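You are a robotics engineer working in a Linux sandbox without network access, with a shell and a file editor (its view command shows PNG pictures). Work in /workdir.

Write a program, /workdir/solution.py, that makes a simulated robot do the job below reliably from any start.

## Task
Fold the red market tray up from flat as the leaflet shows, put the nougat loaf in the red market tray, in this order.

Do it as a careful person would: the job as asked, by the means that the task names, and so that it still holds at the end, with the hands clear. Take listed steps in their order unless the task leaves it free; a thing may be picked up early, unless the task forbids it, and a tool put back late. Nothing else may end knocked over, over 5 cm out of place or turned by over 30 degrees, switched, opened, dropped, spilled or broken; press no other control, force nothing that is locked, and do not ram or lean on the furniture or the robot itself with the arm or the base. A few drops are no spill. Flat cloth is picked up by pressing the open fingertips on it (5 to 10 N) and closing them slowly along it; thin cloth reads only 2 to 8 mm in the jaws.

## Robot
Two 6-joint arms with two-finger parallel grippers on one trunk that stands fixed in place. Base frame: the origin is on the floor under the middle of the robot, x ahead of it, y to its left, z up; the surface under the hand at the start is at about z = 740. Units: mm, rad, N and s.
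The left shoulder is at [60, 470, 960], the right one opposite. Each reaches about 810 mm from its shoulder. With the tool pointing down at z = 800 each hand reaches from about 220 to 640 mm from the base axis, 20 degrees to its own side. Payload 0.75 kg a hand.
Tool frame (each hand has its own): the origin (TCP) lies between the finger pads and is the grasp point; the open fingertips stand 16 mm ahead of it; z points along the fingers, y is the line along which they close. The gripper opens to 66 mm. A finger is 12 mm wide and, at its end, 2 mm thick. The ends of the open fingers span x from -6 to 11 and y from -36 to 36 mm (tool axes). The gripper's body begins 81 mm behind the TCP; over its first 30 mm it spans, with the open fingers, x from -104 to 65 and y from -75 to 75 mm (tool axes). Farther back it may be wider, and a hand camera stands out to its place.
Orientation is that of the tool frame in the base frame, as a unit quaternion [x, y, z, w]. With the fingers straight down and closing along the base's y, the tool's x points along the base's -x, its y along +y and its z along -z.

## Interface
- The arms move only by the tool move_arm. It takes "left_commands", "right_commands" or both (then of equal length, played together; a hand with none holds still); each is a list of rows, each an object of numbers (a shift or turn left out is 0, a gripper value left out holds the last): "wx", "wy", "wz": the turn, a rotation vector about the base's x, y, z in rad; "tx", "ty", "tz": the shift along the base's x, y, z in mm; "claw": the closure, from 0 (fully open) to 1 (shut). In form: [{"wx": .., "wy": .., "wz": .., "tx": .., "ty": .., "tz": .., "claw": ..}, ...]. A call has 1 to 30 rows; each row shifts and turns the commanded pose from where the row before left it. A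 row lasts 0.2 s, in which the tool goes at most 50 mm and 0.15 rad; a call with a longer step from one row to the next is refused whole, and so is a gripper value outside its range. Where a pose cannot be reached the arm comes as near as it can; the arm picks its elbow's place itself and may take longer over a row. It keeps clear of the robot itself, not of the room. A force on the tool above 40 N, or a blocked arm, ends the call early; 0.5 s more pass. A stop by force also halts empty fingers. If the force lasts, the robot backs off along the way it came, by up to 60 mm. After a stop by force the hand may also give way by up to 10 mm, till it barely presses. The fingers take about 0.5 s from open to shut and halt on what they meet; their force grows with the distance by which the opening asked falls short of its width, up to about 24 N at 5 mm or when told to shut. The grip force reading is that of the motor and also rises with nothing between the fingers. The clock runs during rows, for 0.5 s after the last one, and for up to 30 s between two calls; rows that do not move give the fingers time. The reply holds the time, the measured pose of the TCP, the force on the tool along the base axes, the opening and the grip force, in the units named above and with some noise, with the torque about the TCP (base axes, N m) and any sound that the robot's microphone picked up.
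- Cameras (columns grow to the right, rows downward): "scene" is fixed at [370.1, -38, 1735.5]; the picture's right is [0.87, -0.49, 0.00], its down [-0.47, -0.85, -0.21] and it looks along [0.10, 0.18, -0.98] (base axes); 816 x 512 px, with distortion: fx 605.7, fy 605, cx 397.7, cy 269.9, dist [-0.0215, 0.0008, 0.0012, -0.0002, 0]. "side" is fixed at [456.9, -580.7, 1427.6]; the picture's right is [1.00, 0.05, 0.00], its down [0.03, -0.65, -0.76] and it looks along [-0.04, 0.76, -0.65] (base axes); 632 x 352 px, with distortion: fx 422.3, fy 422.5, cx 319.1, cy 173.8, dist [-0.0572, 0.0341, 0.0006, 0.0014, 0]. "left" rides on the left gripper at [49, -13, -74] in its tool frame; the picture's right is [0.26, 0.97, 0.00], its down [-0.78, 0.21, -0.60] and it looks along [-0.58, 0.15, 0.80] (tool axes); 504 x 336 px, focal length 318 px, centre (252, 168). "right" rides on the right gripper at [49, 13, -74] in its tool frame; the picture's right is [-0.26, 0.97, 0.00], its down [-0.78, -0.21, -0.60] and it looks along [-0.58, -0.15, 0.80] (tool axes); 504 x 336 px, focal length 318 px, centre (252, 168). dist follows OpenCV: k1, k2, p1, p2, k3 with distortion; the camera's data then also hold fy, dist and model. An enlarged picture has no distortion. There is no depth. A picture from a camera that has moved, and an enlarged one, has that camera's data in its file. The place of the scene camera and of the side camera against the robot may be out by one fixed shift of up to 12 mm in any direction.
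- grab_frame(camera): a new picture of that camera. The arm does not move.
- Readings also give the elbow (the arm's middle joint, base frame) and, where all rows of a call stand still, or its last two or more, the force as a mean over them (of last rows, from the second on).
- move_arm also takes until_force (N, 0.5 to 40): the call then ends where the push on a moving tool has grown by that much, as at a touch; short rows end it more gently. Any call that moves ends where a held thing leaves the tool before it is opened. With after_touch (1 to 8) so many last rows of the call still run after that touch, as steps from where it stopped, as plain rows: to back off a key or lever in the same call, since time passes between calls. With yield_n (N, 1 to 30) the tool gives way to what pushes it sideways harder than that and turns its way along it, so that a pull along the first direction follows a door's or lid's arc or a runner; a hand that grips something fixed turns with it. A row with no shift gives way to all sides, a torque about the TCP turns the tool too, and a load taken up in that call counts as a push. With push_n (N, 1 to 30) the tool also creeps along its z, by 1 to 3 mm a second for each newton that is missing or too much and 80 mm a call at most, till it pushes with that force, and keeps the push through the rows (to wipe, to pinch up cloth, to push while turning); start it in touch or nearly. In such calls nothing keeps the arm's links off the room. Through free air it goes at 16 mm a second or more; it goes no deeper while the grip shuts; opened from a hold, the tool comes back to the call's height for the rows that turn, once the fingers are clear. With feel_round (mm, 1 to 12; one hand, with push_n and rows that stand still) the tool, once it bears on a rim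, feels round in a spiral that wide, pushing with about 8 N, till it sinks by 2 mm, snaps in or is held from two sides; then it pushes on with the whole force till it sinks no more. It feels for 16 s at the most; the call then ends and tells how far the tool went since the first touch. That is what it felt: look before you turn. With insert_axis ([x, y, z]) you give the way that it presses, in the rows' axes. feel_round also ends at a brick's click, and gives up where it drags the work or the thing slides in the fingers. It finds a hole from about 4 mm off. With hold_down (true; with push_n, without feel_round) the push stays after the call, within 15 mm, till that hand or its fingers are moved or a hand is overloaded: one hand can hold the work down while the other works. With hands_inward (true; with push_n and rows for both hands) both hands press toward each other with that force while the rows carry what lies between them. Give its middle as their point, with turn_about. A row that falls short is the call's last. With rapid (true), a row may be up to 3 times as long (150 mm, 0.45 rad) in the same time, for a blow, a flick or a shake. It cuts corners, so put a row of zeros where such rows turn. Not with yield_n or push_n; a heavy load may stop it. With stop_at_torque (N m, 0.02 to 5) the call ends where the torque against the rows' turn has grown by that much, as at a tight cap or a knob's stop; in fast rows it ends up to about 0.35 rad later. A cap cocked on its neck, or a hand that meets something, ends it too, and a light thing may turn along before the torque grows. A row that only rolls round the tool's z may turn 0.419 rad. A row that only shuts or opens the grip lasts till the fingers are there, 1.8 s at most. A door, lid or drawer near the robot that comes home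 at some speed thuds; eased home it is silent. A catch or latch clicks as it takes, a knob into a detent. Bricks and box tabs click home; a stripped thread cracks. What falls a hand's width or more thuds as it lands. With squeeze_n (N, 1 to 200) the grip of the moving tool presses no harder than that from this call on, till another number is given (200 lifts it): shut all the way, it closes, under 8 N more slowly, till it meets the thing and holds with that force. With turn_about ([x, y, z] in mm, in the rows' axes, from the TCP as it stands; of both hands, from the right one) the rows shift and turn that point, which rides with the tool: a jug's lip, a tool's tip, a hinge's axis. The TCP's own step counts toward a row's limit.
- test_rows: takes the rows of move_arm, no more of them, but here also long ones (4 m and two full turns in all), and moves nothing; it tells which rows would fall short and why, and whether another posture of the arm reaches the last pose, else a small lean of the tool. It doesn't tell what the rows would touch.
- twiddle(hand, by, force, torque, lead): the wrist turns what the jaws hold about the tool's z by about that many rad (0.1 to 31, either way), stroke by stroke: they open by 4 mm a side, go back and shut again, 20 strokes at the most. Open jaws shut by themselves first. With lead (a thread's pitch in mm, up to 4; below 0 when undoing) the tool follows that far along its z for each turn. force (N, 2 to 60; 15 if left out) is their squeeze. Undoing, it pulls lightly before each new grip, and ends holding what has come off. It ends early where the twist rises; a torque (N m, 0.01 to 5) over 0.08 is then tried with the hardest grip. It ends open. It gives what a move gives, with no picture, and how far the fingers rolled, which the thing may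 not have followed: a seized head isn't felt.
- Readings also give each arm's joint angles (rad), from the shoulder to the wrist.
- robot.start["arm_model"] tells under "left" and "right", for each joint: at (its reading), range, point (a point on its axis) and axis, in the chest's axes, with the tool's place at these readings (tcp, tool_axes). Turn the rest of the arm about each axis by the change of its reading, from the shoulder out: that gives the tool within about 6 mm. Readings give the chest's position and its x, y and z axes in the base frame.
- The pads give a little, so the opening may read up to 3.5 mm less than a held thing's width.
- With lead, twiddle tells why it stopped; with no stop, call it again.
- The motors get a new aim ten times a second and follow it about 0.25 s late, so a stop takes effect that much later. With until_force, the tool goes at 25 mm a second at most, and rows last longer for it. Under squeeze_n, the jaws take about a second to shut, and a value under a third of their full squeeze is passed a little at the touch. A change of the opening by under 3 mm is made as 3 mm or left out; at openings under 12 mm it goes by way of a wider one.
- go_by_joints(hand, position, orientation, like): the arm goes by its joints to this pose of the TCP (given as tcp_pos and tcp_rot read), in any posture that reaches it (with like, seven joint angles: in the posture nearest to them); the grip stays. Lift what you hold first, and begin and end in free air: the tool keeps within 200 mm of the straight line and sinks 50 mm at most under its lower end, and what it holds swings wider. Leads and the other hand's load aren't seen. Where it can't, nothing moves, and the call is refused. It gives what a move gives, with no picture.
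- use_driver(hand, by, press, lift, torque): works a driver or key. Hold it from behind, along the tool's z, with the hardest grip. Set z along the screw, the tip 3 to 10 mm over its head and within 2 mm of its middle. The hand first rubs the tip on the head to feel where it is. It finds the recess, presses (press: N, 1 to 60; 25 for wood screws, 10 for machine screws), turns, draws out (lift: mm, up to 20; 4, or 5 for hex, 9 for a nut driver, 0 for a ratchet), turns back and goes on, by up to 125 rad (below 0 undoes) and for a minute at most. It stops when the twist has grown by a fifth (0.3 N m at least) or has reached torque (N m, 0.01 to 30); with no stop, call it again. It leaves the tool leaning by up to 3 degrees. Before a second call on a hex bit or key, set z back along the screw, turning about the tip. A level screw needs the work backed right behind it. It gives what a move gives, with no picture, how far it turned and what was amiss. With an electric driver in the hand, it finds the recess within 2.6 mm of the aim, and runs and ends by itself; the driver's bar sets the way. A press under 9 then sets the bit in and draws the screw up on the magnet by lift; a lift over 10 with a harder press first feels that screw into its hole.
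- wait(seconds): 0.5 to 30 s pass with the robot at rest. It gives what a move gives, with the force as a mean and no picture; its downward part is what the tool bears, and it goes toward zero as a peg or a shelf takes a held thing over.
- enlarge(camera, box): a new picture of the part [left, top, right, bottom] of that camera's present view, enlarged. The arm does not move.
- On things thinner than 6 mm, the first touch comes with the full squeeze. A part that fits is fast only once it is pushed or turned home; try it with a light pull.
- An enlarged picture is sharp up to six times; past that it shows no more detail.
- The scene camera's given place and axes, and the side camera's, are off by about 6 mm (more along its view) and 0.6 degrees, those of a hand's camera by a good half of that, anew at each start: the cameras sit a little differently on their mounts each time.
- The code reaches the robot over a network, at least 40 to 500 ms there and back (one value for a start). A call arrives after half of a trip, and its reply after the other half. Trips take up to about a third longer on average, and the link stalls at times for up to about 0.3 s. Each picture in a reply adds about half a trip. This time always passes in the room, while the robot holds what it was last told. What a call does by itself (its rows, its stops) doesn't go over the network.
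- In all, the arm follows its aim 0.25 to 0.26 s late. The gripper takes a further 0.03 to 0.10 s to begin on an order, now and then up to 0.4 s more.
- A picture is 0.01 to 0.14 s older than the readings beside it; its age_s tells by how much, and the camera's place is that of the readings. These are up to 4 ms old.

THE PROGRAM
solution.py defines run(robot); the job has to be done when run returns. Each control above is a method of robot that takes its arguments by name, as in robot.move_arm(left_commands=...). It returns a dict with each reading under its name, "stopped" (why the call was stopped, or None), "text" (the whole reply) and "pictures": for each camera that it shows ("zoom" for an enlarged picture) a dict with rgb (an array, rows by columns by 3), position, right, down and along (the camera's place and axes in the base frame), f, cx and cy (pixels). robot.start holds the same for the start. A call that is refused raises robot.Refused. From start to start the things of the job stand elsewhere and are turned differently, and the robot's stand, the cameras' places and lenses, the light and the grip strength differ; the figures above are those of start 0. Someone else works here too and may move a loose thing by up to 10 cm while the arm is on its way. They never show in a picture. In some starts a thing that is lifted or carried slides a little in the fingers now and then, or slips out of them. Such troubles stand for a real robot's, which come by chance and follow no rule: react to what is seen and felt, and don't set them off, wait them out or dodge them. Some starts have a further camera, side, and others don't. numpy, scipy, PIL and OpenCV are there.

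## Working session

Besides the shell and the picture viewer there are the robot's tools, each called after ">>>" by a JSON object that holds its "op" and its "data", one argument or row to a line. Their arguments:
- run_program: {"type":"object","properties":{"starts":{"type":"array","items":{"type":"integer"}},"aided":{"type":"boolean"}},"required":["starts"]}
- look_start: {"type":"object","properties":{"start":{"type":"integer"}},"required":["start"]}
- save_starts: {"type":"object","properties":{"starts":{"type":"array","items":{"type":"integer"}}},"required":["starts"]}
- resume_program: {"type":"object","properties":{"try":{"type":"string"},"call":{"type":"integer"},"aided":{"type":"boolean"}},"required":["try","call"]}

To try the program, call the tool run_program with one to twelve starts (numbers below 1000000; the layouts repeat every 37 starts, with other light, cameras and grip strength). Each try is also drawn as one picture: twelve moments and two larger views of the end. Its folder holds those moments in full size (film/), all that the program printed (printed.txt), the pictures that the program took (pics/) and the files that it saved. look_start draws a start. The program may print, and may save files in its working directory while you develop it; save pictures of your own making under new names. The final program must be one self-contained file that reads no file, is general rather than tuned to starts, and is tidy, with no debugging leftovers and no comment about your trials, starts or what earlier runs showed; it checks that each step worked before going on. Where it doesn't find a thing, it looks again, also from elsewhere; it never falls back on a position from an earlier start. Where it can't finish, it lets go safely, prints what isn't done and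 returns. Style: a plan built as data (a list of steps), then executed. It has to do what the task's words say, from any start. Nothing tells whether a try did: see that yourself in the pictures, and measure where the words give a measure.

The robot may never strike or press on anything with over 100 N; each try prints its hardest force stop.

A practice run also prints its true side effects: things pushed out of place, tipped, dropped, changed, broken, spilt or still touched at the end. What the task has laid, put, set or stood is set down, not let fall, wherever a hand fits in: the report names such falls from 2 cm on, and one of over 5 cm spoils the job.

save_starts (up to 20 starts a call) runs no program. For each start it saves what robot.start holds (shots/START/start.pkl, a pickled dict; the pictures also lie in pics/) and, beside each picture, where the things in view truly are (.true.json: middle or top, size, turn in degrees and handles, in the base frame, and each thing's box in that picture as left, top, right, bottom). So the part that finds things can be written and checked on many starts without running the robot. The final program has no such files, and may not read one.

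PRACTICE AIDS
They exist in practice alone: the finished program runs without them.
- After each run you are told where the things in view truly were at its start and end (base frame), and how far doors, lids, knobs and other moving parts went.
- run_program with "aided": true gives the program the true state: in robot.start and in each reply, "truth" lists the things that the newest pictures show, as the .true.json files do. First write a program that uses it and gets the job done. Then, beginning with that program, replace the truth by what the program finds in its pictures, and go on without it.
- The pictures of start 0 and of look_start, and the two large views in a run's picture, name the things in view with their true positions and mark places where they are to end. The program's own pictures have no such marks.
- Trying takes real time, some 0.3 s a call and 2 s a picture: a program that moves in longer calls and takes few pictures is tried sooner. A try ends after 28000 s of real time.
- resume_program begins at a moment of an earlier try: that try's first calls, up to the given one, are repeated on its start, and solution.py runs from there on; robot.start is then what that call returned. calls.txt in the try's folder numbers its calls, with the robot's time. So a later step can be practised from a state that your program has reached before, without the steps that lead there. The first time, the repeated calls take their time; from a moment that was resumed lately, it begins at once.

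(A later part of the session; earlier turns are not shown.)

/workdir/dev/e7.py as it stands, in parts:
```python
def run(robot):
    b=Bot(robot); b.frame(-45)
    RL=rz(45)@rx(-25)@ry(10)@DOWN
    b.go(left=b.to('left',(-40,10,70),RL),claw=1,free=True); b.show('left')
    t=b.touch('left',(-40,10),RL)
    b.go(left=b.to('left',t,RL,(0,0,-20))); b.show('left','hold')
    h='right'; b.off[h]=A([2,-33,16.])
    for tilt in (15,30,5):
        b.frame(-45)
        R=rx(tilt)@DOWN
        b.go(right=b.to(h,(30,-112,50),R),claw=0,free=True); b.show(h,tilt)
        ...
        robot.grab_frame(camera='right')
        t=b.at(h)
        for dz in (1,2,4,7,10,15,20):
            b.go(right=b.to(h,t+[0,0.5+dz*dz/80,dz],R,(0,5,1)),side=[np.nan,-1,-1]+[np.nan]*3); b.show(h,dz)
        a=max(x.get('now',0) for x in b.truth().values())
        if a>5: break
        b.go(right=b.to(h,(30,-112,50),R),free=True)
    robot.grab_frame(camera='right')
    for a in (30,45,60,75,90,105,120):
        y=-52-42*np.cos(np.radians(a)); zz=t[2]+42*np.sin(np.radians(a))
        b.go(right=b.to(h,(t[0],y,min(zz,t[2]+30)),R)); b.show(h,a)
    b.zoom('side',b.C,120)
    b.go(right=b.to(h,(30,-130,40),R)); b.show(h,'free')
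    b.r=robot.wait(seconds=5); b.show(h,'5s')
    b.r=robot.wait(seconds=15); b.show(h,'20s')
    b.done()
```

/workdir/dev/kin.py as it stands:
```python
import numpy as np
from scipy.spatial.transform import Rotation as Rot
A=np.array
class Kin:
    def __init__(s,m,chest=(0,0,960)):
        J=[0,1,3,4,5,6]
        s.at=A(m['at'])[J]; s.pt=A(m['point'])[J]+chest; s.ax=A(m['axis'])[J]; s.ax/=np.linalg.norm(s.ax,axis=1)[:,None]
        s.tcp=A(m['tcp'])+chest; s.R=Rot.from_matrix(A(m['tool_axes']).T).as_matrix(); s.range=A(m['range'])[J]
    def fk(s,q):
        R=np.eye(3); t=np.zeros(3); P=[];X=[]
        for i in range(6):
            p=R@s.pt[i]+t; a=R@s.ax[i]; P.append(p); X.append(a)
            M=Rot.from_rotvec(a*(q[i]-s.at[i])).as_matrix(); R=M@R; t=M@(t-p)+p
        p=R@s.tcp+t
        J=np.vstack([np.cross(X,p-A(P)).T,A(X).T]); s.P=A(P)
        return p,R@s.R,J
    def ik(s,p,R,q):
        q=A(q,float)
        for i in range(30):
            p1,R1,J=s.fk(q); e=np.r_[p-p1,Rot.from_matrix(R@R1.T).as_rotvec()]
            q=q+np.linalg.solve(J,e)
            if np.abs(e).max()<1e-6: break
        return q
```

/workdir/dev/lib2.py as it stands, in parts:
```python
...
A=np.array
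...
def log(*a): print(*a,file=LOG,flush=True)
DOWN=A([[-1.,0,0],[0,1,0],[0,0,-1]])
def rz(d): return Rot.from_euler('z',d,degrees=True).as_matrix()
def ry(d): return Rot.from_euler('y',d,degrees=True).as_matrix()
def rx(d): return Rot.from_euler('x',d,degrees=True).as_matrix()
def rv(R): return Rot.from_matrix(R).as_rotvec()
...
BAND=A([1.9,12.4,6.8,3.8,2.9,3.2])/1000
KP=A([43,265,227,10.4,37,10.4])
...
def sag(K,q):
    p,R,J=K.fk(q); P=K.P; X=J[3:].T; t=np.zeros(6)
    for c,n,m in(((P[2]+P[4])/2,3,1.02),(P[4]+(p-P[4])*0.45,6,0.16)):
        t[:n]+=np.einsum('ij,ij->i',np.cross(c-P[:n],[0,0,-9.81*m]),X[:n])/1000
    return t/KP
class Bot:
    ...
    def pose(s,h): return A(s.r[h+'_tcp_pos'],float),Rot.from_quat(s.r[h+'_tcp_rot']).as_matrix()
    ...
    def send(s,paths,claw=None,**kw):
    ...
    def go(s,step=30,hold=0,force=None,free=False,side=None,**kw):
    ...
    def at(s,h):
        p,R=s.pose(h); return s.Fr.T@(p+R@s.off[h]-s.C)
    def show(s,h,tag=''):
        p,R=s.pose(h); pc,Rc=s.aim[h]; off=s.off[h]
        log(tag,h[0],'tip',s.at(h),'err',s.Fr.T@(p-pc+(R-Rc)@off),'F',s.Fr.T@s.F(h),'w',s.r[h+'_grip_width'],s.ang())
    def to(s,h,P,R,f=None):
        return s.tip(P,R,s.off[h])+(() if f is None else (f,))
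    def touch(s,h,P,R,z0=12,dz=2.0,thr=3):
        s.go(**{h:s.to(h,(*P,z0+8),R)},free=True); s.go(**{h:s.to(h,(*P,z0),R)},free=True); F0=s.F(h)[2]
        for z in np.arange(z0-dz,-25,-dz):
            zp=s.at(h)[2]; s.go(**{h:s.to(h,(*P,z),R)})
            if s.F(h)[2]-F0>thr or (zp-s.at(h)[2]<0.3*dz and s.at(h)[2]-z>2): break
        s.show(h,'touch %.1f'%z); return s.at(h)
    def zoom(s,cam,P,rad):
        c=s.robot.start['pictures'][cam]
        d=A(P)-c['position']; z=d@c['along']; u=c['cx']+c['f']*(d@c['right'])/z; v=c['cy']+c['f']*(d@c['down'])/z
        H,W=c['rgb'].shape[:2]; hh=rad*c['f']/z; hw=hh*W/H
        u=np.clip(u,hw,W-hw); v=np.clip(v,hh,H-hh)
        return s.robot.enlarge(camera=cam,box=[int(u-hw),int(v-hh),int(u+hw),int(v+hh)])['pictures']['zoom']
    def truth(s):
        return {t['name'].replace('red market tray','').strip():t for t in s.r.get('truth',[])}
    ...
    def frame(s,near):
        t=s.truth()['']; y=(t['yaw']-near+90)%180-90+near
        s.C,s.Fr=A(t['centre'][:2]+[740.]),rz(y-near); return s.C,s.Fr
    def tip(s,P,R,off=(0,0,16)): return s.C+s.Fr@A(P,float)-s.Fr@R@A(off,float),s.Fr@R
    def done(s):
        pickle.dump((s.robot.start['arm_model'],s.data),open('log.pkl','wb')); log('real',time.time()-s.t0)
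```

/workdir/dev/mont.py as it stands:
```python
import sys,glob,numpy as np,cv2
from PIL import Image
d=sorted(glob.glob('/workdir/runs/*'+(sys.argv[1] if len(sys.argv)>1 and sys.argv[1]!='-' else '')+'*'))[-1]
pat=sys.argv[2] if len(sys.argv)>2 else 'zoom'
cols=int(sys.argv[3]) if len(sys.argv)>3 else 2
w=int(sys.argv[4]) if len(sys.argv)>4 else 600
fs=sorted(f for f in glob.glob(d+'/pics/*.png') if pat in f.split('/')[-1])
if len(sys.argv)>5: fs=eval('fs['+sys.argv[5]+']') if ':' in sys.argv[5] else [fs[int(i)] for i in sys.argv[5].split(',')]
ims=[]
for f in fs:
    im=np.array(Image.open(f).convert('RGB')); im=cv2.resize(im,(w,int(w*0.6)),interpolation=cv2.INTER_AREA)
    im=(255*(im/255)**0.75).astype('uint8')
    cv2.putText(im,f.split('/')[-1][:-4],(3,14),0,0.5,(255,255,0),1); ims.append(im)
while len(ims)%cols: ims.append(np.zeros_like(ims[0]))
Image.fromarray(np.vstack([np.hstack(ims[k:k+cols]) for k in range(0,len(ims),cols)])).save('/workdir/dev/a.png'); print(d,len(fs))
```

View /workdir/dev/a.png

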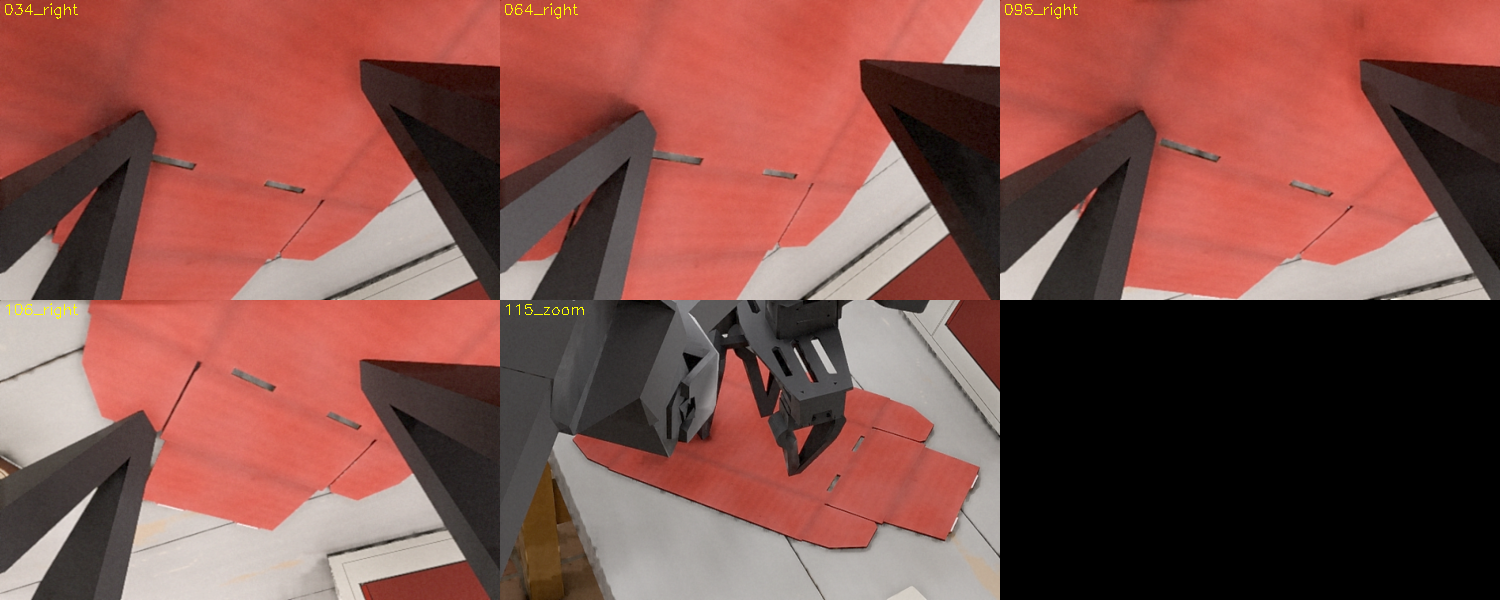

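```bash
cd /workdir; sed -i 's/rz(y-near); return/rz(y); return/' dev/lib2.py
python3 - <<'E'
s=open('dev/e7.py').read()
s=s.replace("RL=rz(45)@rx(-25)@ry(10)@DOWN","RL=ry(-40)@DOWN").replace("(-40,10","(-50,10")
s=s.replace("for a in (30,45","for a in () if a<5 else (30,45").replace("seconds=15","seconds=10")
open('dev/e7.py','w').write(s)
E
cat dev/kin.py dev/lib2.py dev/e7.py > solution.py
```

```text
(no output)
```

>>> {"op": "run_program", "data": {
  "starts": [3],
  "aided": true
}}

```text
start 3: the program ran to its end; ended at 121 s after 93 calls; force stops 0; side effects: market tray is still touched; picture: runs/011_start3/film.png
truly, at the start (base frame, mm): red market tray middle [466.0, 37.0, 741.0], turned -51.0 degrees; nougat loaf middle [435.0, -216.0, 757.0], turned -169.0 degrees; red market tray inside top [469.0, 39.0, 742.0], turned -51.0 degrees; red market tray left inner wall middle [361.0, 165.0, 741.0], turned to -0.0 degrees (shut 90.0, open 0.0); red market tray left wall top middle [377.0, 145.0, 741.0], turned to -0.0 degrees (shut 90.0, open 0.0); red market tray left outer wall middle [393.0, 125.0, 741.0], turned to 0.0 degrees (shut 90.0, open 0.0); red market tray left back ear middle [453.0, 169.0, 741.0], turned to 0.0 degrees (shut 90.0, open 0.0); red market tray left front ear middle [339.0, 75.0, 741.0], turned to -0.0 degrees (shut 90.0, open 0.0); red market tray back wall middle [525.0, 85.0, 741.0], turned to -0.0 degrees (shut 90.0, open 0.0); red market tray right front ear middle [480.0, -96.0, 741.0], turned to 0.0 degrees (shut 90.0, open 0.0); red market tray front wall middle [408.0, -11.0, 741.0], turned to -0.0 degrees (shut 90.0, open 0.0); red market tray right outer wall middle [539.0,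 -52.0, 741.0], turned to 0.0 degrees (shut 90.0, open 0.0); red market tray right wall top middle [555.0, -71.0, 741.0], turned to -0.0 degrees (shut 90.0, open 0.0); red market tray right inner wall middle [571.0, -91.0, 741.0], turned to -0.0 degrees (shut 90.0, open 0.0); red market tray right back ear middle [594.0, -2.0, 741.0], turned to 0.0 degrees (shut 90.0, open 0.0); leaflet middle [787.0, 150.0, 873.0], turned -95.0 degrees
truly, at the end (base frame, mm): red market tray middle [491.0, 65.0, 741.0], turned -31.0 degrees; nougat loaf middle [435.0, -216.0, 757.0], turned -169.0 degrees; red market tray inside top [493.0, 68.0, 742.0], turned -31.0 degrees; red market tray left outer wall middle [392.0, 123.0, 741.0], turned to 0.2 degrees (shut 90.0, open 0.0); red market tray front wall middle [452.0, 0.0, 741.0], turned to 0.8 degrees (shut 90.0, open 0.0); red market tray left wall top middle [370.0, 136.0, 741.0], turned to -0.0 degrees (shut 90.0, open 0.0); red market tray left back ear middle [433.0, 185.0, 741.0], turned to 0.0 degrees (shut 90.0, open 0.0); red market tray left front ear middle [358.0, 57.0, 741.0], turned to 0.3 degrees (shut 90.0, open 0.0); red market tray back wall middle [529.0, 130.0, 741.0], turned to 0.4 degrees (shut 90.0, open 0.0); red market tray left inner wall middle [348.0, 149.0, 741.0], turned to -0.0 degrees (shut 90.0, open 0.0); red market tray right front ear middle [549.0, -55.0, 742.0], turned to 0.6 degrees (shut 90.0, open 0.0); red market tray right outer wall middle [589.0, 6.0, 741.0], turned to 0.3 degrees (shut 90.0, open 0.0); red market tray right wall top middle [612.0, -7.0, 741.0], turned to -0.1 degrees (shut 90.0, open 0.0); red market tray right back ear middle [624.0, 72.0, 741.0], turned to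 -0.0 degrees (shut 90.0, open 0.0); red market tray right inner wall middle [633.0, -20.0, 741.0], turned to -0.0 degrees (shut 90.0, open 0.0); leaflet middle [787.0, 150.0, 873.0], turned -95.0 degrees
truly, parts that move: red market tray left inner wall turns from 90 (shut) to 0 (open) degrees: -0 at the start, -0 to -0 on the way, -0 at the end; red market tray left wall top turns from 90 (shut) to 0 (open) degrees: -0 at the start, -0 to -0 on the way, -0 at the end; red market tray left outer wall turns from 90 (shut) to 0 (open) degrees: 0 at the start, 0 to 0.3 on the way, 0.2 at the end; red market tray left back ear turns from 90 (shut) to 0 (open) degrees: 0 at the start, 0 to 0 on the way, 0 at the end; red market tray left front ear turns from 90 (shut) to 0 (open) degrees: -0 at the start, -0 to 0.3 on the way, 0.3 at the end; red market tray back wall turns from 90 (shut) to 0 (open) degrees: -0 at the start, -0 to 0.4 on the way, 0.4 at the end; red market tray right front ear turns from 90 (shut) to 0 (open) degrees: 0 at the start, 0 to 0.7 on the way, 0.6 at the end; red market tray front wall turns from 90 (shut) to 0 (open) degrees: -0 at the start, -0 to 7.9 on the way, 0.8 at the end
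```

```bash
cd /workdir; cat $(ls -d runs/* | tail -1)/log.txt; python3 dev/mont.py - png 3 500 4:
```

```text
 l tip [-49.8  10.6  68.7] err [ 0.2  0.6 -1.3] F [0.2 0.2 1.5] w 0.0  @466,37,741/-51/0
touch 8.0 l tip [-49.7   9.8  10.2] err [ 0.3 -0.2  2.2] F [-5.1  0.5  6. ] w 0.0  @467,36,741/-51/0
hold l tip [-51.7   9.5   9.1] err [-2.  -0.3 -1.1] F [ 3.  -1.2 13.3] w 0.0  @466,37,741/-51/0
15 r tip [  30.5 -110.8   49.9] err [ 0.5  1.2 -0.1] F [ 1.7 -6.5  0.9] w 65.9  @466,38,741/-51/0
touch -4.0 r tip [  29.8 -113.4   -1.1] err [-0.2 -1.4  2.9] F [ 0.9 -0.6  5.1] w 65.9  @466,38,741/-51/0
-109 r tip [  30.8 -108.6   -0.8] err [1.  0.4 0.3] F [ 1.1 -6.4  1.5] w 65.9  @466,38,741/-51/0
-106 r tip [  31.7 -105.    -0.8] err [1.9 1.  0.3] F [ 0.8 -6.5  1.1] w 65.9  @466,38,741/-51/0
-103 r tip [  31.9 -102.    -0.8] err [2.1 1.  0.3] F [ 1.4 -7.6  1.7] w 65.9  @466,38,741/-51/0
-100 r tip [  31.4 -100.8   -1.4] err [ 1.6 -0.8 -0.3] F [  1.9 -11.2   4.2] w 65.9  @466,38,741/-50/0
-97 r tip [ 31.2 -98.3  -1.3] err [ 1.4 -1.3 -0.2] F [  1.7 -12.2   5.1] w 65.9  @468,40,741/-49/0
-94 r tip [ 30.8 -95.5  -1.3] err [ 1.  -1.5 -0.2] F [  1.2 -12.7   4.8] w 65.9  @470,42,741/-48/0
-91 r tip [ 30.2 -92.4  -1.1] err [ 0.4 -1.4  0. ] F [  1.7 -13.2   5.1] w 65.9  @472,44,741/-46/0
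1 r tip [ 35.1 -87.5  -0.8] err [ 4.8  4.4 -0.7] F [ 1.4 -3.4 -3.2] w 65.9  @475,46,741/-44/0
2 r tip [ 35.6 -86.6   0.6] err [ 5.3  5.2 -0.3] F [ 0.5 -1.3 -4.6] w 65.9 fw=1 @475,47,741/-44/0
4 r tip [ 36.  -86.1   1.2] err [ 5.8  5.6 -1.7] F [ 0.4 -0.9 -4.4] w 65.9 fw=2 @476,47,741/-44/0
7 r tip [ 36.5 -84.6   5.5] err [ 6.3  6.7 -0.4] F [-1.4  1.1 -5.7] w 65.9 fw=7 @476,48,741/-44/0
10 r tip [ 36.7 -79.9  14.8] err [ 6.4 10.7  5.9] F [ 0.1 -0.6 -4. ] w 65.9  @476,48,741/-44/0
15 r tip [ 37.  -78.8  18.2] err [ 6.7 10.3  4.3] F [ 0.   0.5 -3.5] w 65.9  @476,48,741/-44/0
20 r tip [ 37.8 -77.2  23.2] err [7.6 9.7 4.3] F [-1.3  0.9 -3.4] w 65.9  @476,48,741/-44/0
30 r tip [  29.8 -112.5   48.8] err [-0.2 -0.5 -1.2] F [-0.1  7.9 -3.7] w 65.9  @476,48,741/-44/0
touch -8.0 r tip [  31.5 -109.5   -3.4] err [1.5 2.5 4.6] F [ 0.3 -6.7  7.1] w 65.9  @476,48,741/-44/0
-109 r tip [  32.9 -106.4   -0.6] err [1.4 2.6 2.7] F [-0.1 -1.3 -1.6] w 65.9  @476,48,741/-44/0
-106 r tip [  34.  -104.8   -3.4] err [ 2.5  1.2 -0. ] F [ 0.6 -6.5  2.7] w 65.9  @476,48,741/-44/0
-103 r tip [  33.3 -102.5   -3.4] err [ 1.7  0.5 -0. ] F [ 0.3 -9.3  5.2] w 65.9  @476,48,741/-43/0
-100 r tip [  33.2 -101.1   -3.3] err [ 1.7 -1.1  0.1] F [  0.1 -11.6   4.8] w 65.9 rfe=1 @477,49,741/-43/0
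-97 r tip [ 33.1 -97.9  -3.5] err [ 1.6 -0.9 -0.1] F [  0.8 -12.2   4.8] w 65.9  @479,51,741/-41/0
-94 r tip [ 33.4 -95.2  -3.3] err [ 1.8 -1.2  0.1] F [  1.3 -11.7   5.6] w 65.9  @481,53,741/-40/0
-91 r tip [ 34.2 -92.4  -3.4] err [ 2.7 -1.4  0. ] F [  0.7 -12.4   6.8] w 65.9  @483,54,741/-38/0
1 r tip [ 38.6 -86.8  -1.2] err [4.4 5.1 1.2] F [-0.7 -6.4 -1.9] w 65.9 fw=2 @485,58,741/-36/0
2 r tip [ 39.  -85.9  -0.5] err [4.8 6.  0.9] F [ 1.6  0.4 -3.6] w 65.9 fw=3 @486,58,741/-36/0
4 r tip [ 39.2 -85.8   0.1] err [ 5.   5.9 -0.6] F [ 0.1 -0.4 -3.4] w 65.9 fw=3 @486,58,741/-35/0
7 r tip [ 39.3 -85.1   4. ] err [5.1 6.2 0.4] F [-0.3 -3.  -4.7] w 65.9 fw=8 @486,58,741/-35/0
10 r tip [ 38.8 -79.7  12.7] err [ 4.6 10.9  6.1] F [-0.7  0.4 -4.7] w 65.9  @486,58,741/-35/0
15 r tip [ 38.4 -78.8  18. ] err [ 4.2 10.2  6.3] F [-0.8  1.1 -4.1] w 65.9  @486,58,741/-35/0
20 r tip [ 38.5 -77.   22.7] err [4.3 9.9 6. ] F [-0.3  0.9 -3.8] w 65.9  @486,58,741/-35/0
5 r tip [  31.1 -110.7   54.2] err [1.1 1.3 4.2] F [ -1.6 -11.1   0.6] w 65.9  @486,58,741/-35/0
touch -2.0 r tip [  30.6 -111.3    0.1] err [0.6 0.7 2.1] F [ 0.1 -1.6  5.8] w 65.9  @486,58,741/-35/0
-109 r tip [  31.  -107.9    0.2] err [0.4 1.1 0.1] F [ -1.9 -12.8   4.4] w 65.9  @486,58,741/-35/0
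-106 r tip [  31.  -104.2    0.2] err [0.5 1.8 0. ] F [ -2.1 -15.3   4. ] w 65.9  @486,58,741/-35/0
-103 r tip [  31.5 -103.     0.1] err [ 1.  -0.  -0.1] F [ -0.9 -17.9   6.5] w 65.9  @486,59,741/-35/0
-100 r tip [  32.3 -101.3    0.3] err [ 1.8 -1.3  0.1] F [ -1.2 -19.    7.8] w 65.9 rfe=1 @487,60,741/-34/0
-97 r tip [ 33.5 -99.3   0.3] err [ 2.9 -2.3  0.1] F [ -1.1 -19.8   7.5] w 65.9 rfe=1 @488,61,741/-33/0
-94 r tip [ 33.5 -99.3   0.3] err [ 3.  -5.3  0.1] F [ -0.4 -17.2   6.2] w 65.9  @488,61,741/-33/0
-91 r tip [ 34.  -98.2   0. ] err [ 3.4 -7.2 -0.1] F [ -0.5 -19.    7.7] w 65.9  @488,62,741/-33/0
1 r tip [ 36.5 -94.4  -0.1] err [ 2.5  3.3 -1.1] F [ 3.4  9.3 -2.9] w 65.9  @491,65,741/-31/0
2 r tip [ 36.7 -94.    0.9] err [ 2.7  3.7 -1.2] F [ 3.4 12.1 -3.5] w 65.9 fw=1 @491,65,741/-31/0
4 r tip [ 36.9 -93.7   2.1] err [ 3.   3.8 -1.9] F [ 4.  11.4 -4.3] w 65.9 fw=3 @491,65,741/-31/0
7 r tip [ 33.4 -91.8   8.1] err [-0.5  5.3  1.1] F [ 0.1  7.2 -3.1] w 65.9 fw=1 @491,65,741/-31/0
10 r tip [ 30.5 -89.   15.2] err [-3.4  7.4  5.1] F [ 0.1 -2.1 -2.1] w 65.9 fw=1 @491,65,741/-31/0
15 r tip [ 30.7 -88.1  20. ] err [-3.3  6.8  5. ] F [ 0.2 -2.3 -2.4] w 65.9 fw=1 @491,65,741/-31/0
20 r tip [ 29.  -84.3  29.9] err [-4.9  8.4  9.9] F [-0.9 -3.8 -1.5] w 65.9 fw=1 @491,65,741/-31/0
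free r tip [  30.1 -129.5   40. ] err [ 0.1  0.5 -0. ] F [ 1.4 12.2 -2.8] w 65.9 fw=1 @491,65,741/-31/0
5s r tip [  30.1 -130.2   40.8] err [ 0.1 -0.2  0.8] F [ 1.1  9.3 -1.6] w 65.9 fw=1 @491,65,741/-31/0
20s r tip [  30.3 -129.7   42.9] err [0.3 0.3 2.9] F [ 0.3  5.7 -1.7] w 65.9 fw=1 @491,65,741/-31/0
real 92.99474287033081
/workdir/runs/011_start3 5
```

View /workdir/dev/a.png

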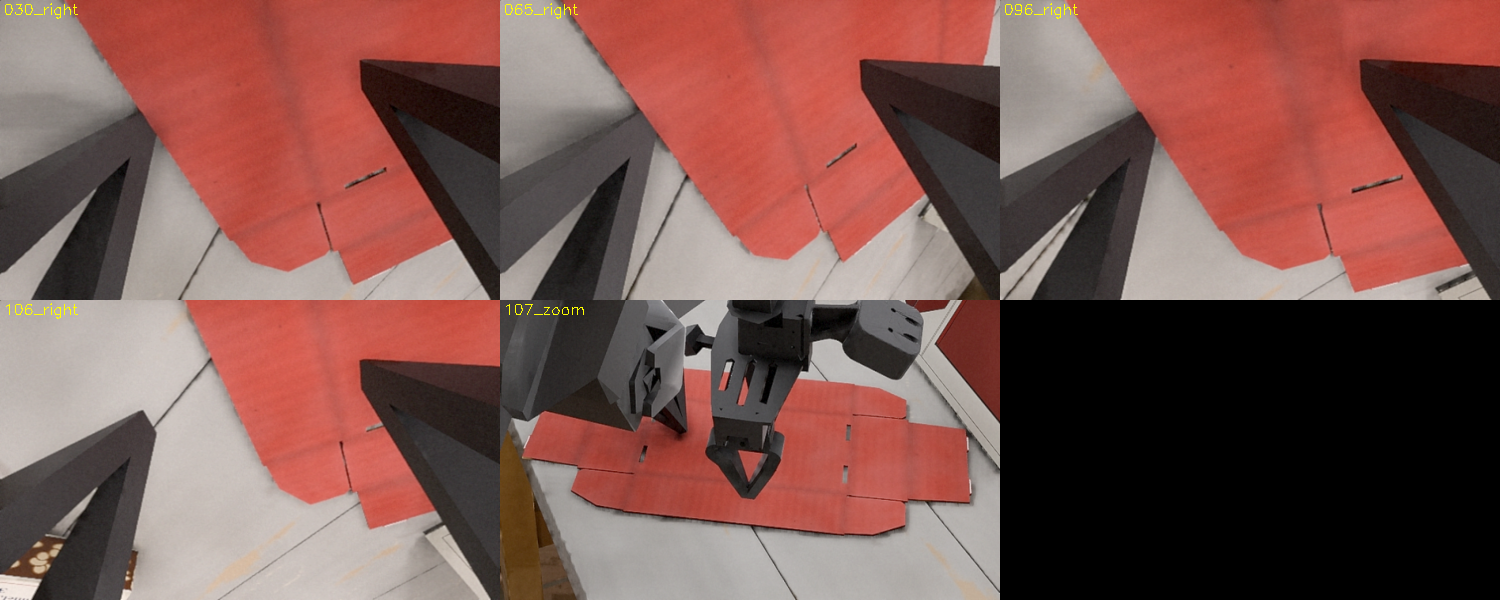

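```bash
cd /workdir
cat > dev/e8.py <<'E'
def run(robot):
    b=Bot(robot); b.frame(0); h='left'
    b.go(right=([330,-300,950],DOWN),free=True)
    R=rx(3)@DOWN; b.off[h]=A([2,0,16.])
    b.go(left=b.to(h,(0,-72,50),R),claw=0,free=True); b.show(h)
    t=b.touch(h,(0,-72),R,z0=14)
    robot.grab_frame(camera='left')
    for a in (3,2,1,0,-1,-2,-3,-4,-5,-2,0,2):
        b.go(left=b.to(h,t,rx(a)@DOWN,(0,0,-10)),side=[np.nan,1]+[np.nan]*4); b.show(h,a); log('   M',b.Fr.T@b.r['left_moment']*10,np.degrees(rv(b.Fr.T@b.pose(h)[1]@DOWN.T)))
    b.done()
E
cat dev/kin.py dev/lib2.py dev/e8.py > solution.py
```

```text
(no output)
```

>>> {"op": "run_program", "data": {
  "starts": [28],
  "aided": true
}}

```text
start 28: the program ran to its end; ended at 23 s after 23 calls; force stops 0; side effects: market tray back is still touched; picture: runs/012_start28/film.png
truly, at the start (base frame, mm): red market tray middle [445.0, 103.0, 741.0], turned 170.0 degrees; nougat loaf middle [440.0, -219.0, 757.0], turned -110.0 degrees; red market tray inside top [444.0, 99.0, 742.0], turned 170.0 degrees; red market tray right front ear middle [349.0, 195.0, 741.0], turned to 0.0 degrees (shut 90.0, open 0.0); red market tray right outer wall middle [332.0, 123.0, 741.0], turned to 0.0 degrees (shut 90.0, open 0.0); red market tray front wall middle [458.0, 177.0, 741.0], turned to -0.0 degrees (shut 90.0, open 0.0); red market tray right wall top middle [307.0, 127.0, 741.0], turned to -0.0 degrees (shut 90.0, open 0.0); red market tray right inner wall middle [282.0, 132.0, 741.0], turned to -0.0 degrees (shut 90.0, open 0.0); red market tray right back ear middle [323.0, 49.0, 741.0], turned to 0.0 degrees (shut 90.0, open 0.0); red market tray back wall middle [432.0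, 28.0, 741.0], turned to -0.0 degrees (shut 90.0, open 0.0); red market tray left front ear middle [567.0, 157.0, 741.0], turned to -0.0 degrees (shut 90.0, open 0.0); red market tray left outer wall middle [557.0, 83.0, 741.0], turned to 0.0 degrees (shut 90.0, open 0.0); red market tray left wall top middle [583.0, 79.0, 741.0], turned to -0.0 degrees (shut 90.0, open 0.0); red market tray left back ear middle [541.0, 11.0, 741.0], turned to 0.0 degrees (shut 90.0, open 0.0); red market tray left inner wall middle [608.0, 74.0, 741.0], turned to -0.0 degrees (shut 90.0, open 0.0)
truly, at the end (base frame, mm): red market tray middle [445.0, 103.0, 741.0], turned 170.0 degrees; nougat loaf middle [440.0, -219.0, 757.0], turned -110.0 degrees; red market tray inside top [444.0, 99.0, 742.0], turned 170.0 degrees; red market tray back wall middle [432.0, 28.0, 741.0], turned to -0.1 degrees (shut 90.0, open 0.0); red market tray left back ear middle [541.0, 11.0, 741.0], turned to 0.3 degrees (shut 90.0, open 0.0); red market tray right back ear middle [323.0, 49.0, 741.0], turned to 0.3 degrees (shut 90.0, open 0.0); red market tray left outer wall middle [557.0, 83.0, 741.0], turned to 0.0 degrees (shut 90.0, open 0.0); red market tray right outer wall middle [332.0, 123.0, 741.0], turned to 0.0 degrees (shut 90.0, open 0.0); red market tray front wall middle [458.0, 177.0, 741.0], turned to -0.0 degrees (shut 90.0, open 0.0); red market tray left wall top middle [583.0, 79.0, 741.0], turned to -0.0 degrees (shut 90.0, open 0.0); red market tray right wall top middle [307.0, 127.0, 741.0], turned to -0.0 degrees (shut 90.0, open 0.0); red market tray left inner wall middle [608.0, 74.0, 741.0], turned to -0.0 degrees (shut 90.0, open 0.0); red market tray left front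 ear middle [567.0, 157.0, 741.0], turned to 0.0 degrees (shut 90.0, open 0.0); red market tray right front ear middle [349.0, 195.0, 741.0], turned to 0.0 degrees (shut 90.0, open 0.0); red market tray right inner wall middle [282.0, 132.0, 741.0], turned to -0.0 degrees (shut 90.0, open 0.0); leaflet middle [831.0, -14.0, 873.0], turned -91.0 degrees
truly, parts that move: red market tray right front ear turns from 90 (shut) to 0 (open) degrees: 0 at the start, 0 to 0 on the way, 0 at the end; red market tray right outer wall turns from 90 (shut) to 0 (open) degrees: 0 at the start, 0 to 0 on the way, 0 at the end; red market tray front wall turns from 90 (shut) to 0 (open) degrees: -0 at the start, -0 to -0 on the way, -0 at the end; red market tray right wall top turns from 90 (shut) to 0 (open) degrees: -0 at the start, -0 to -0 on the way, -0 at the end; red market tray right inner wall turns from 90 (shut) to 0 (open) degrees: -0 at the start, -0 to -0 on the way, -0 at the end; red market tray right back ear turns from 90 (shut) to 0 (open) degrees: 0 at the start, 0 to 0.3 on the way, 0.3 at the end; red market tray back wall turns from 90 (shut) to 0 (open) degrees: -0 at the start, -0.1 to -0 on the way, -0.1 at the end; red market tray left front ear turns from 90 (shut) to 0 (open) degrees: -0 at the start, -0 to -0 on the way, 0 at the end
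```

```bash
cd /workdir; cat $(ls -d runs/* | tail -1)/log.txt; python3 dev/mont.py - png 1 600 4:
```

```text
 l tip [  0.4 -71.8  49.8] err [ 0.4  0.2 -0.2] F [-8.9  7.5  0.6] w 66.0  @445,103,741/170/0
touch 2.0 l tip [ -0.2 -71.4   3.7] err [-0.2  0.6  1.7] F [ 2.5 -3.8  6.1] w 65.8  @445,103,741/170/0
3 l tip [ -0.3 -71.3   3.2] err [-0.1  0.2 -0.5] F [-3.4  1.7 12.9] w 66.0  @445,103,741/170/0
   M [-4.4 -0.2  0.4] [2.6 0.3 0.2]
2 l tip [ -0.2 -71.2   2.6] err [-0.   0.2 -1.1] F [ 6.8 -4.5 14.8] w 65.8  @445,103,741/170/0
   M [-3.4  1.7 -0.6] [1.9 0.4 0.1]
1 l tip [ -0.1 -71.2   2.2] err [ 0.1  0.3 -1.5] F [ 6.3 -5.4 14.3] w 65.8  @445,103,741/170/0
   M [-3.5  1.8  0.1] [1.  0.5 0.2]
0 l tip [ -0.  -71.2   1.7] err [ 0.2  0.2 -2. ] F [ 5.6 -4.5 14.6] w 65.8  @445,103,741/170/0
   M [-3.4  1.7  0.5] [-0.   0.5  0.2]
-1 l tip [  0.1 -71.    1.3] err [ 0.3  0.4 -2.4] F [ 7.7 -6.1 12.7] w 66.0  @445,103,741/170/0
   M [-2.9  1.7  0.3] [-0.9  0.6  0.2]
-2 l tip [  0.1 -70.6   1.3] err [ 0.3  0.9 -2.4] F [ 8.1 -6.8 13.7] w 66.0  @445,103,741/170/0
   M [2.3 0.2 1. ] [-1.8  0.3  0.2]
-3 l tip [ -0.3 -70.3   1.7] err [-0.1  1.2 -2. ] F [ 9.2 -7.4 13.9] w 65.8  @445,103,741/170/0
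   M [ 6.3  0.3 -0.6] [-2.3  0.  -0.4]
-4 l tip [ -0.1 -70.4   2.5] err [ 0.1  1.  -1.2] F [ 7.  -5.  15.5] w 65.8  @445,103,741/170/0
   M [ 6.8  1.  -0.8] [-3.3 -0.2 -0.5]
-5 l tip [  0.  -70.4   2.9] err [ 0.2  1.1 -0.8] F [ 3.1 -4.2 17.6] w 65.8  @445,103,741/170/0
   M [7.  0.3 0.2] [-3.9 -0.2 -0.5]
-2 l tip [ -0.5 -70.7   1.3] err [-0.3  0.7 -2.4] F [-5.   3.4 11.2] w 65.8  @445,103,741/170/0
   M [-1.7 -0.5 -0.5] [-1.8 -0.  -0.6]
0 l tip [ -0.7 -70.4   2.3] err [-0.5  1.1 -1.4] F [-6.   5.8 10.9] w 65.8  @445,103,741/170/0
   M [-4.7 -0.2 -0.4] [ 0.1  0.6 -0.2]
2 l tip [ -0.8 -70.7   2.7] err [-0.6  0.8 -1. ] F [-6.7  6.  13.1] w 65.8  @445,103,741/170/0
   M [-4.3  0.5 -0.8] [ 1.7  0.6 -0.2]
real 15.642659902572632
/workdir/runs/012_start28 1
```

View /workdir/dev/a.png

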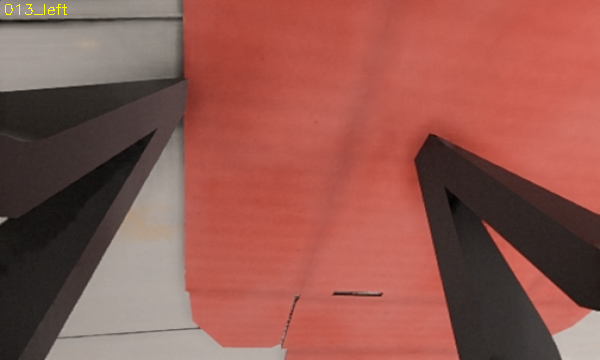

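```bash
cd /workdir; cat > dev/e8.py <<'E'
def run(robot):
    b=Bot(robot); b.frame(0); h='left'; S=[np.nan,1]+[np.nan]*4
    b.go(right=([330,-300,950],DOWN),free=True)
    R=rx(3)@DOWN; b.off[h]=A([2,0,16.])
    b.go(left=b.to(h,(0,-77,50),R),claw=0,free=True); b.show(h)
    t=b.touch(h,(0,-77),R,z0=14)
    for a in (3,2,1,0,-1,-2,-3,-4,-5):
        b.go(left=b.to(h,t,rx(a)@DOWN,(0,0,-10)),side=S); M=(b.Fr.T@b.r['left_moment'])[0]
        if M>-0.05 and a<3: break
    b.show(h,(a,M)); t=b.at(h)
    robot.grab_frame(camera='left')
    b.send({h:[b.cmd[h]]*8},claw=1,squeeze_n=6); b.show(h,'sq'); w=b.r['left_grip_width']
    robot.grab_frame(camera='left')
    b.off[h]=A([2,w/2,16.]); t=b.at(h); b.aim[h]=b.to(h,t,rx(a)@DOWN)
    for d in (2,4,7,10,15,20,25,30,35,40,45,50):
        b.go(left=b.to(h,t,rx(a-d)@DOWN,(0,0,-10)),side=S); b.show(h,d)
        if d in(20,50): b.zoom('scene',b.C,110)
    b.send({h:[b.cmd[h]]*3},claw=0); b.show(h,'open')
    b.go(left=b.to(h,t+[0,30,60],rx(a-d)@DOWN)); b.show(h,'off')
    b.r=robot.wait(seconds=5); b.show(h,'5s')
    b.r=robot.wait(seconds=15); b.show(h,'20s')
    b.done()
E
cat dev/kin.py dev/lib2.py dev/e8.py > solution.py
```

```text
(no output)
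```

>>> {"op": "run_program", "data": {
  "starts": [28],
  "aided": true
}}

```text
start 28: the program ran to its end; ended at 55 s after 31 calls; force stops 0; side effects: market tray is still touched; picture: runs/013_start28/film.png
truly, at the start (base frame, mm): red market tray middle [445.0, 103.0, 741.0], turned 170.0 degrees; nougat loaf middle [440.0, -219.0, 757.0], turned -110.0 degrees; red market tray inside top [444.0, 99.0, 742.0], turned 170.0 degrees; red market tray right front ear middle [349.0, 195.0, 741.0], turned to 0.0 degrees (shut 90.0, open 0.0); red market tray right outer wall middle [332.0, 123.0, 741.0], turned to 0.0 degrees (shut 90.0, open 0.0); red market tray front wall middle [458.0, 177.0, 741.0], turned to -0.0 degrees (shut 90.0, open 0.0); red market tray right wall top middle [307.0, 127.0, 741.0], turned to -0.0 degrees (shut 90.0, open 0.0); red market tray right inner wall middle [282.0, 132.0, 741.0], turned to -0.0 degrees (shut 90.0, open 0.0); red market tray right back ear middle [323.0, 49.0, 741.0], turned to 0.0 degrees (shut 90.0, open 0.0); red market tray back wall middle [432.0, 28.0, 741.0], turned to -0.0 degrees (shut 90.0, open 0.0); red market tray left front ear middle [567.0, 157.0, 741.0], turned to -0.0 degrees (shut 90.0, open 0.0); red market tray left outer wall middle [557.0, 83.0, 741.0], turned to 0.0 degrees (shut 90.0, open 0.0); red market tray left wall top middle [583.0, 79.0, 741.0], turned to -0.0 degrees (shut 90.0, open 0.0); red market tray left back ear middle [541.0, 11.0, 741.0], turned to 0.0 degrees (shut 90.0, open 0.0); red market tray left inner wall middle [608.0, 74.0, 741.0], turned to -0.0 degrees (shut 90.0, open 0.0)
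truly, at the end (base frame, mm): red market tray middle [448.0, 125.0, 808.0], turned 172.0 degrees; nougat loaf middle [440.0, -219.0, 757.0], turned -110.0 degrees; red market tray inside top [448.0, 121.0, 809.0], turned 172.0 degrees; red market tray back wall middle [439.0, 51.0, 791.0], turned to 0.8 degrees (shut 90.0, open 0.0); red market tray front wall middle [457.0, 198.0, 826.0], turned to 0.0 degrees (shut 90.0, open 0.0); red market tray right back ear middle [330.0, 68.0, 785.0], turned to 1.3 degrees (shut 90.0, open 0.0); red market tray right outer wall middle [335.0, 140.0, 801.0], turned to 0.9 degrees (shut 90.0, open 0.0); red market tray left back ear middle [549.0, 38.0, 799.0], turned to -0.0 degrees (shut 90.0, open 0.0); red market tray left outer wall middle [561.0, 109.0, 816.0], turned to -0.1 degrees (shut 90.0, open 0.0); red market tray right wall top middle [310.0, 144.0, 800.0], turned to 0.0 degrees (shut 90.0, open 0.0); red market tray left wall top middle [587.0, 105.0, 818.0], turned to 0.0 degrees (shut 90.0, open 0.0); red market tray right front ear middle [348.0, 211.0, 818.0], turned to 0.3 degrees (shut 90.0, open 0.0); red market tray left front ear middle [567.0, 181.0, 833.0], turned to -0.0 degrees (shut 90.0, open 0.0); red market tray right inner wall middle [285.0, 147.0, 798.0], turned to 0.0 degrees (shut 90.0, open 0.0); red market tray left inner wall middle [612.0, 102.0, 820.0], turned to 0.0 degrees (shut 90.0, open 0.0); leaflet middle [831.0, -14.0, 873.0], turned -91.0 degrees
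truly, parts that move: red market tray right front ear turns from 90 (shut) to 0 (open) degrees: 0 at the start, 0 to 0.3 on the way, 0.3 at the end; red market tray right outer wall turns from 90 (shut) to 0 (open) degrees: 0 at the start, 0 to 0.9 on the way, 0.9 at the end; red market tray front wall turns from 90 (shut) to 0 (open) degrees: -0 at the start, -0 to -0 on the way, 0 at the end; red market tray right wall top turns from 90 (shut) to 0 (open) degrees: -0 at the start, -0 to 0.1 on the way, 0 at the end; red market tray right inner wall turns from 90 (shut) to 0 (open) degrees: -0 at the start, -0 to -0 on the way, 0 at the end; red market tray right back ear turns from 90 (shut) to 0 (open) degrees: 0 at the start, 0 to 1.3 on the way, 1.3 at the end; red market tray back wall turns from 90 (shut) to 0 (open) degrees: -0 at the start, -0 to 3.6 on the way, 0.8 at the end; red market tray left front ear turns from 90 (shut) to 0 (open) degrees: -0 at the start, -0 to -0 on the way, -0 at the end
```

```bash
cd /workdir; cat $(ls -d runs/* | tail -1)/log.txt; python3 dev/mont.py - png 2 500 4:
```

```text
 l tip [  0.1 -76.5  49.8] err [ 0.1  0.5 -0.2] F [-9.1  7.6  0.6] w 66.0  @445,103,741/170/0
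touch 12.0 l tip [ -2.3 -76.5   7.4] err [-2.3  0.5 -4.6] F [-2.5  2.5  0.6] w 66.0  @445,103,741/170/0
(-1, np.float64(0.3881188003579935)) l tip [ -4.7 -74.4   0.5] err [-2.4  2.1 -6.9] F [ 6.6 -6.5  7.3] w 65.8  @445,103,741/170/0
sq l tip [ -4.6 -73.    0.3] err [-2.3  3.6 -7.1] F [ 1.1 -1.3  7.7] w 62.7  @445,103,741/170/0
2 l tip [ -4.3 -41.5   0.6] err [0.2 0.1 0.5] F [ 8.1 -4.8 14.5] w 62.7 bw=4 @445,103,741/170/0
4 l tip [ -3.5 -36.4   0.3] err [1.1 5.2 0.1] F [-0.9  3.  16.3] w 50.2 bw=1 @445,102,741/170/0
7 l tip [ -1.4 -31.9  -0.3] err [ 3.2  9.7 -0.5] F [ 0.3  1.1 16.8] w 32.8 bw=1 @445,98,741/170/0
10 l tip [ -0.5 -29.3  -1.1] err [ 4.1 12.3 -1.2] F [ 1.4  2.2 14.7] w 22.6 bw=1 @445,95,741/170/0
15 l tip [  1.  -26.8  -3.2] err [ 5.6 14.8 -3.3] F [ 5.   1.1 13.5] w 11.7 bw=1 @445,92,741/170/0
20 l tip [  1.5 -25.5  -6.4] err [ 6.1 16.1 -6.5] F [ 7.6 -1.1  9.8] w 0.0 bw=1 @444,88,741/170/0
25 l tip [  2.1 -25.2  -9. ] err [ 6.6 16.4 -9.1] F [ 9.  -2.9  6.4] w 0.0 bw=1 @444,88,741/170/0
30 l tip [  0.7 -24.7 -11. ] err [  5.3  16.9 -11.1] F [ 8.8 -2.1  7.5] w 0.0 bw=1 @442,89,741/170/0
35 l tip [ -0.9 -24.3 -13.2] err [  3.7  17.3 -13.3] F [ 7.1 -0.8  6.1] w 0.0 bw=1 @440,90,741/170/0
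40 l tip [ -3.3 -23.7 -15.5] err [  1.3  17.9 -15.6] F [ 6.3 -2.   1. ] w 0.0 bw=1 @437,91,741/169/0
45 l tip [-10.1 -27.1 -17.3] err [ -5.5  14.5 -17.4] F [0.2 0.5 2.2] w 0.0 bw=1 @432,90,741/169/0
50 l tip [-12.1 -26.8 -19.2] err [ -7.5  14.8 -19.3] F [ 0.7 -0.4  1.3] w 0.0 bw=1 @431,90,741/169/0
open l tip [-17.8 -48.    1.9] err [-13.3  -6.4   1.8] F [-7.3 -0.7 21.1] w 63.2 bw=1 @431,90,741/169/0
off l tip [ -3.4 -12.6  59.2] err [ 1.1 -1.  -0.9] F [ 5.5 -2.3 -2.8] w 66.0 bw=1 rbe=1 row=1 @450,124,805/172/14
5s l tip [ -4.7 -11.8  60.2] err [-0.2 -0.2  0.1] F [ 4.7 -2.5 -5. ] w 66.0 bw=1 rbe=1 row=1 @449,124,806/172/14
20s l tip [ -5.1 -11.7  62.7] err [-0.6 -0.1  2.6] F [ 1.7 -0.8 -2.7] w 66.0 bw=1 rbe=1 row=1 @448,125,808/172/14
real 38.19540572166443
/workdir/runs/013_start28 4
```

View /workdir/dev/a.png

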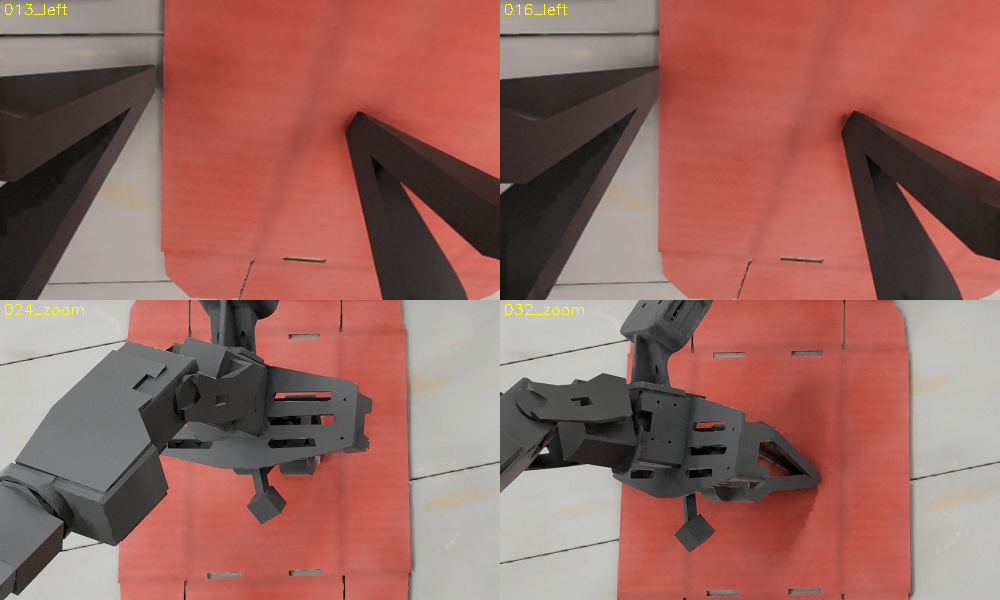

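```bash
cd /workdir
cat > dev/e8.py <<'E'
def run(robot):
    b=Bot(robot); h='left'; S=[np.nan,1]+[np.nan]*4
    b.go(right=([330,-300,950],DOWN),free=True)
    for sq,N,step in((3,10,1),(6,10,1),(6,10,0),(10,16,1),(4,16,1)):
        b.frame(0)
        R=rx(3)@DOWN; b.off[h]=A([2,0,16.])
        b.go(left=b.to(h,(0,-79,30),R),claw=0,free=True,squeeze_n=200)
        t=b.touch(h,(0,-79),R,z0=8)
        for a in np.arange(2,-5,-0.7):
            b.go(left=b.to(h,t,rx(a)@DOWN,(0,0,-N)),side=S); M=(b.Fr.T@b.r['left_moment'])[0]
            if M>-0.02*N and a<2: break
        b.show(h,(sq,N,round(a,1),round(M,2))); t=b.at(h)
        b.send({h:[b.cmd[h]]*6},claw=0.22,squeeze_n=sq); b.show(h,'sq'); w=b.r['left_grip_width']
        b.off[h]=A([2,w/2,16.]); t=b.at(h); b.aim[h]=b.to(h,t,rx(a)@DOWN)
        for d in (15,25,35) if step else (1,2,3,4,6,8,10,15,25,35):
            b.go(left=[b.to(h,t,rx(a-x)@DOWN,(0,0,-N)) for x in ((d-10,d-5,d) if step else (d,))],side=S); b.show(h,d)
            if b.truth()['back wall']['now']<d*0.5: break
        top=b.truth()['back wall']['now']
        b.go(left=b.to(h,t,rx(a-d)@DOWN,(0,0,-1)),side=S)
        b.go(left=b.to(h,t+[0,5,20],rx(a-d)@DOWN),claw=0); b.show(h,'off')
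        if top>20: break
    b.go(left=b.to(h,t+[0,30,70],rx(a-d)@DOWN),claw=0); b.show(h,'off')
    b.r=robot.wait(seconds=5); b.show(h,'5s')
    b.done()
E
cat dev/kin.py dev/lib2.py dev/e8.py > solution.py
```

```text
(no output)
```

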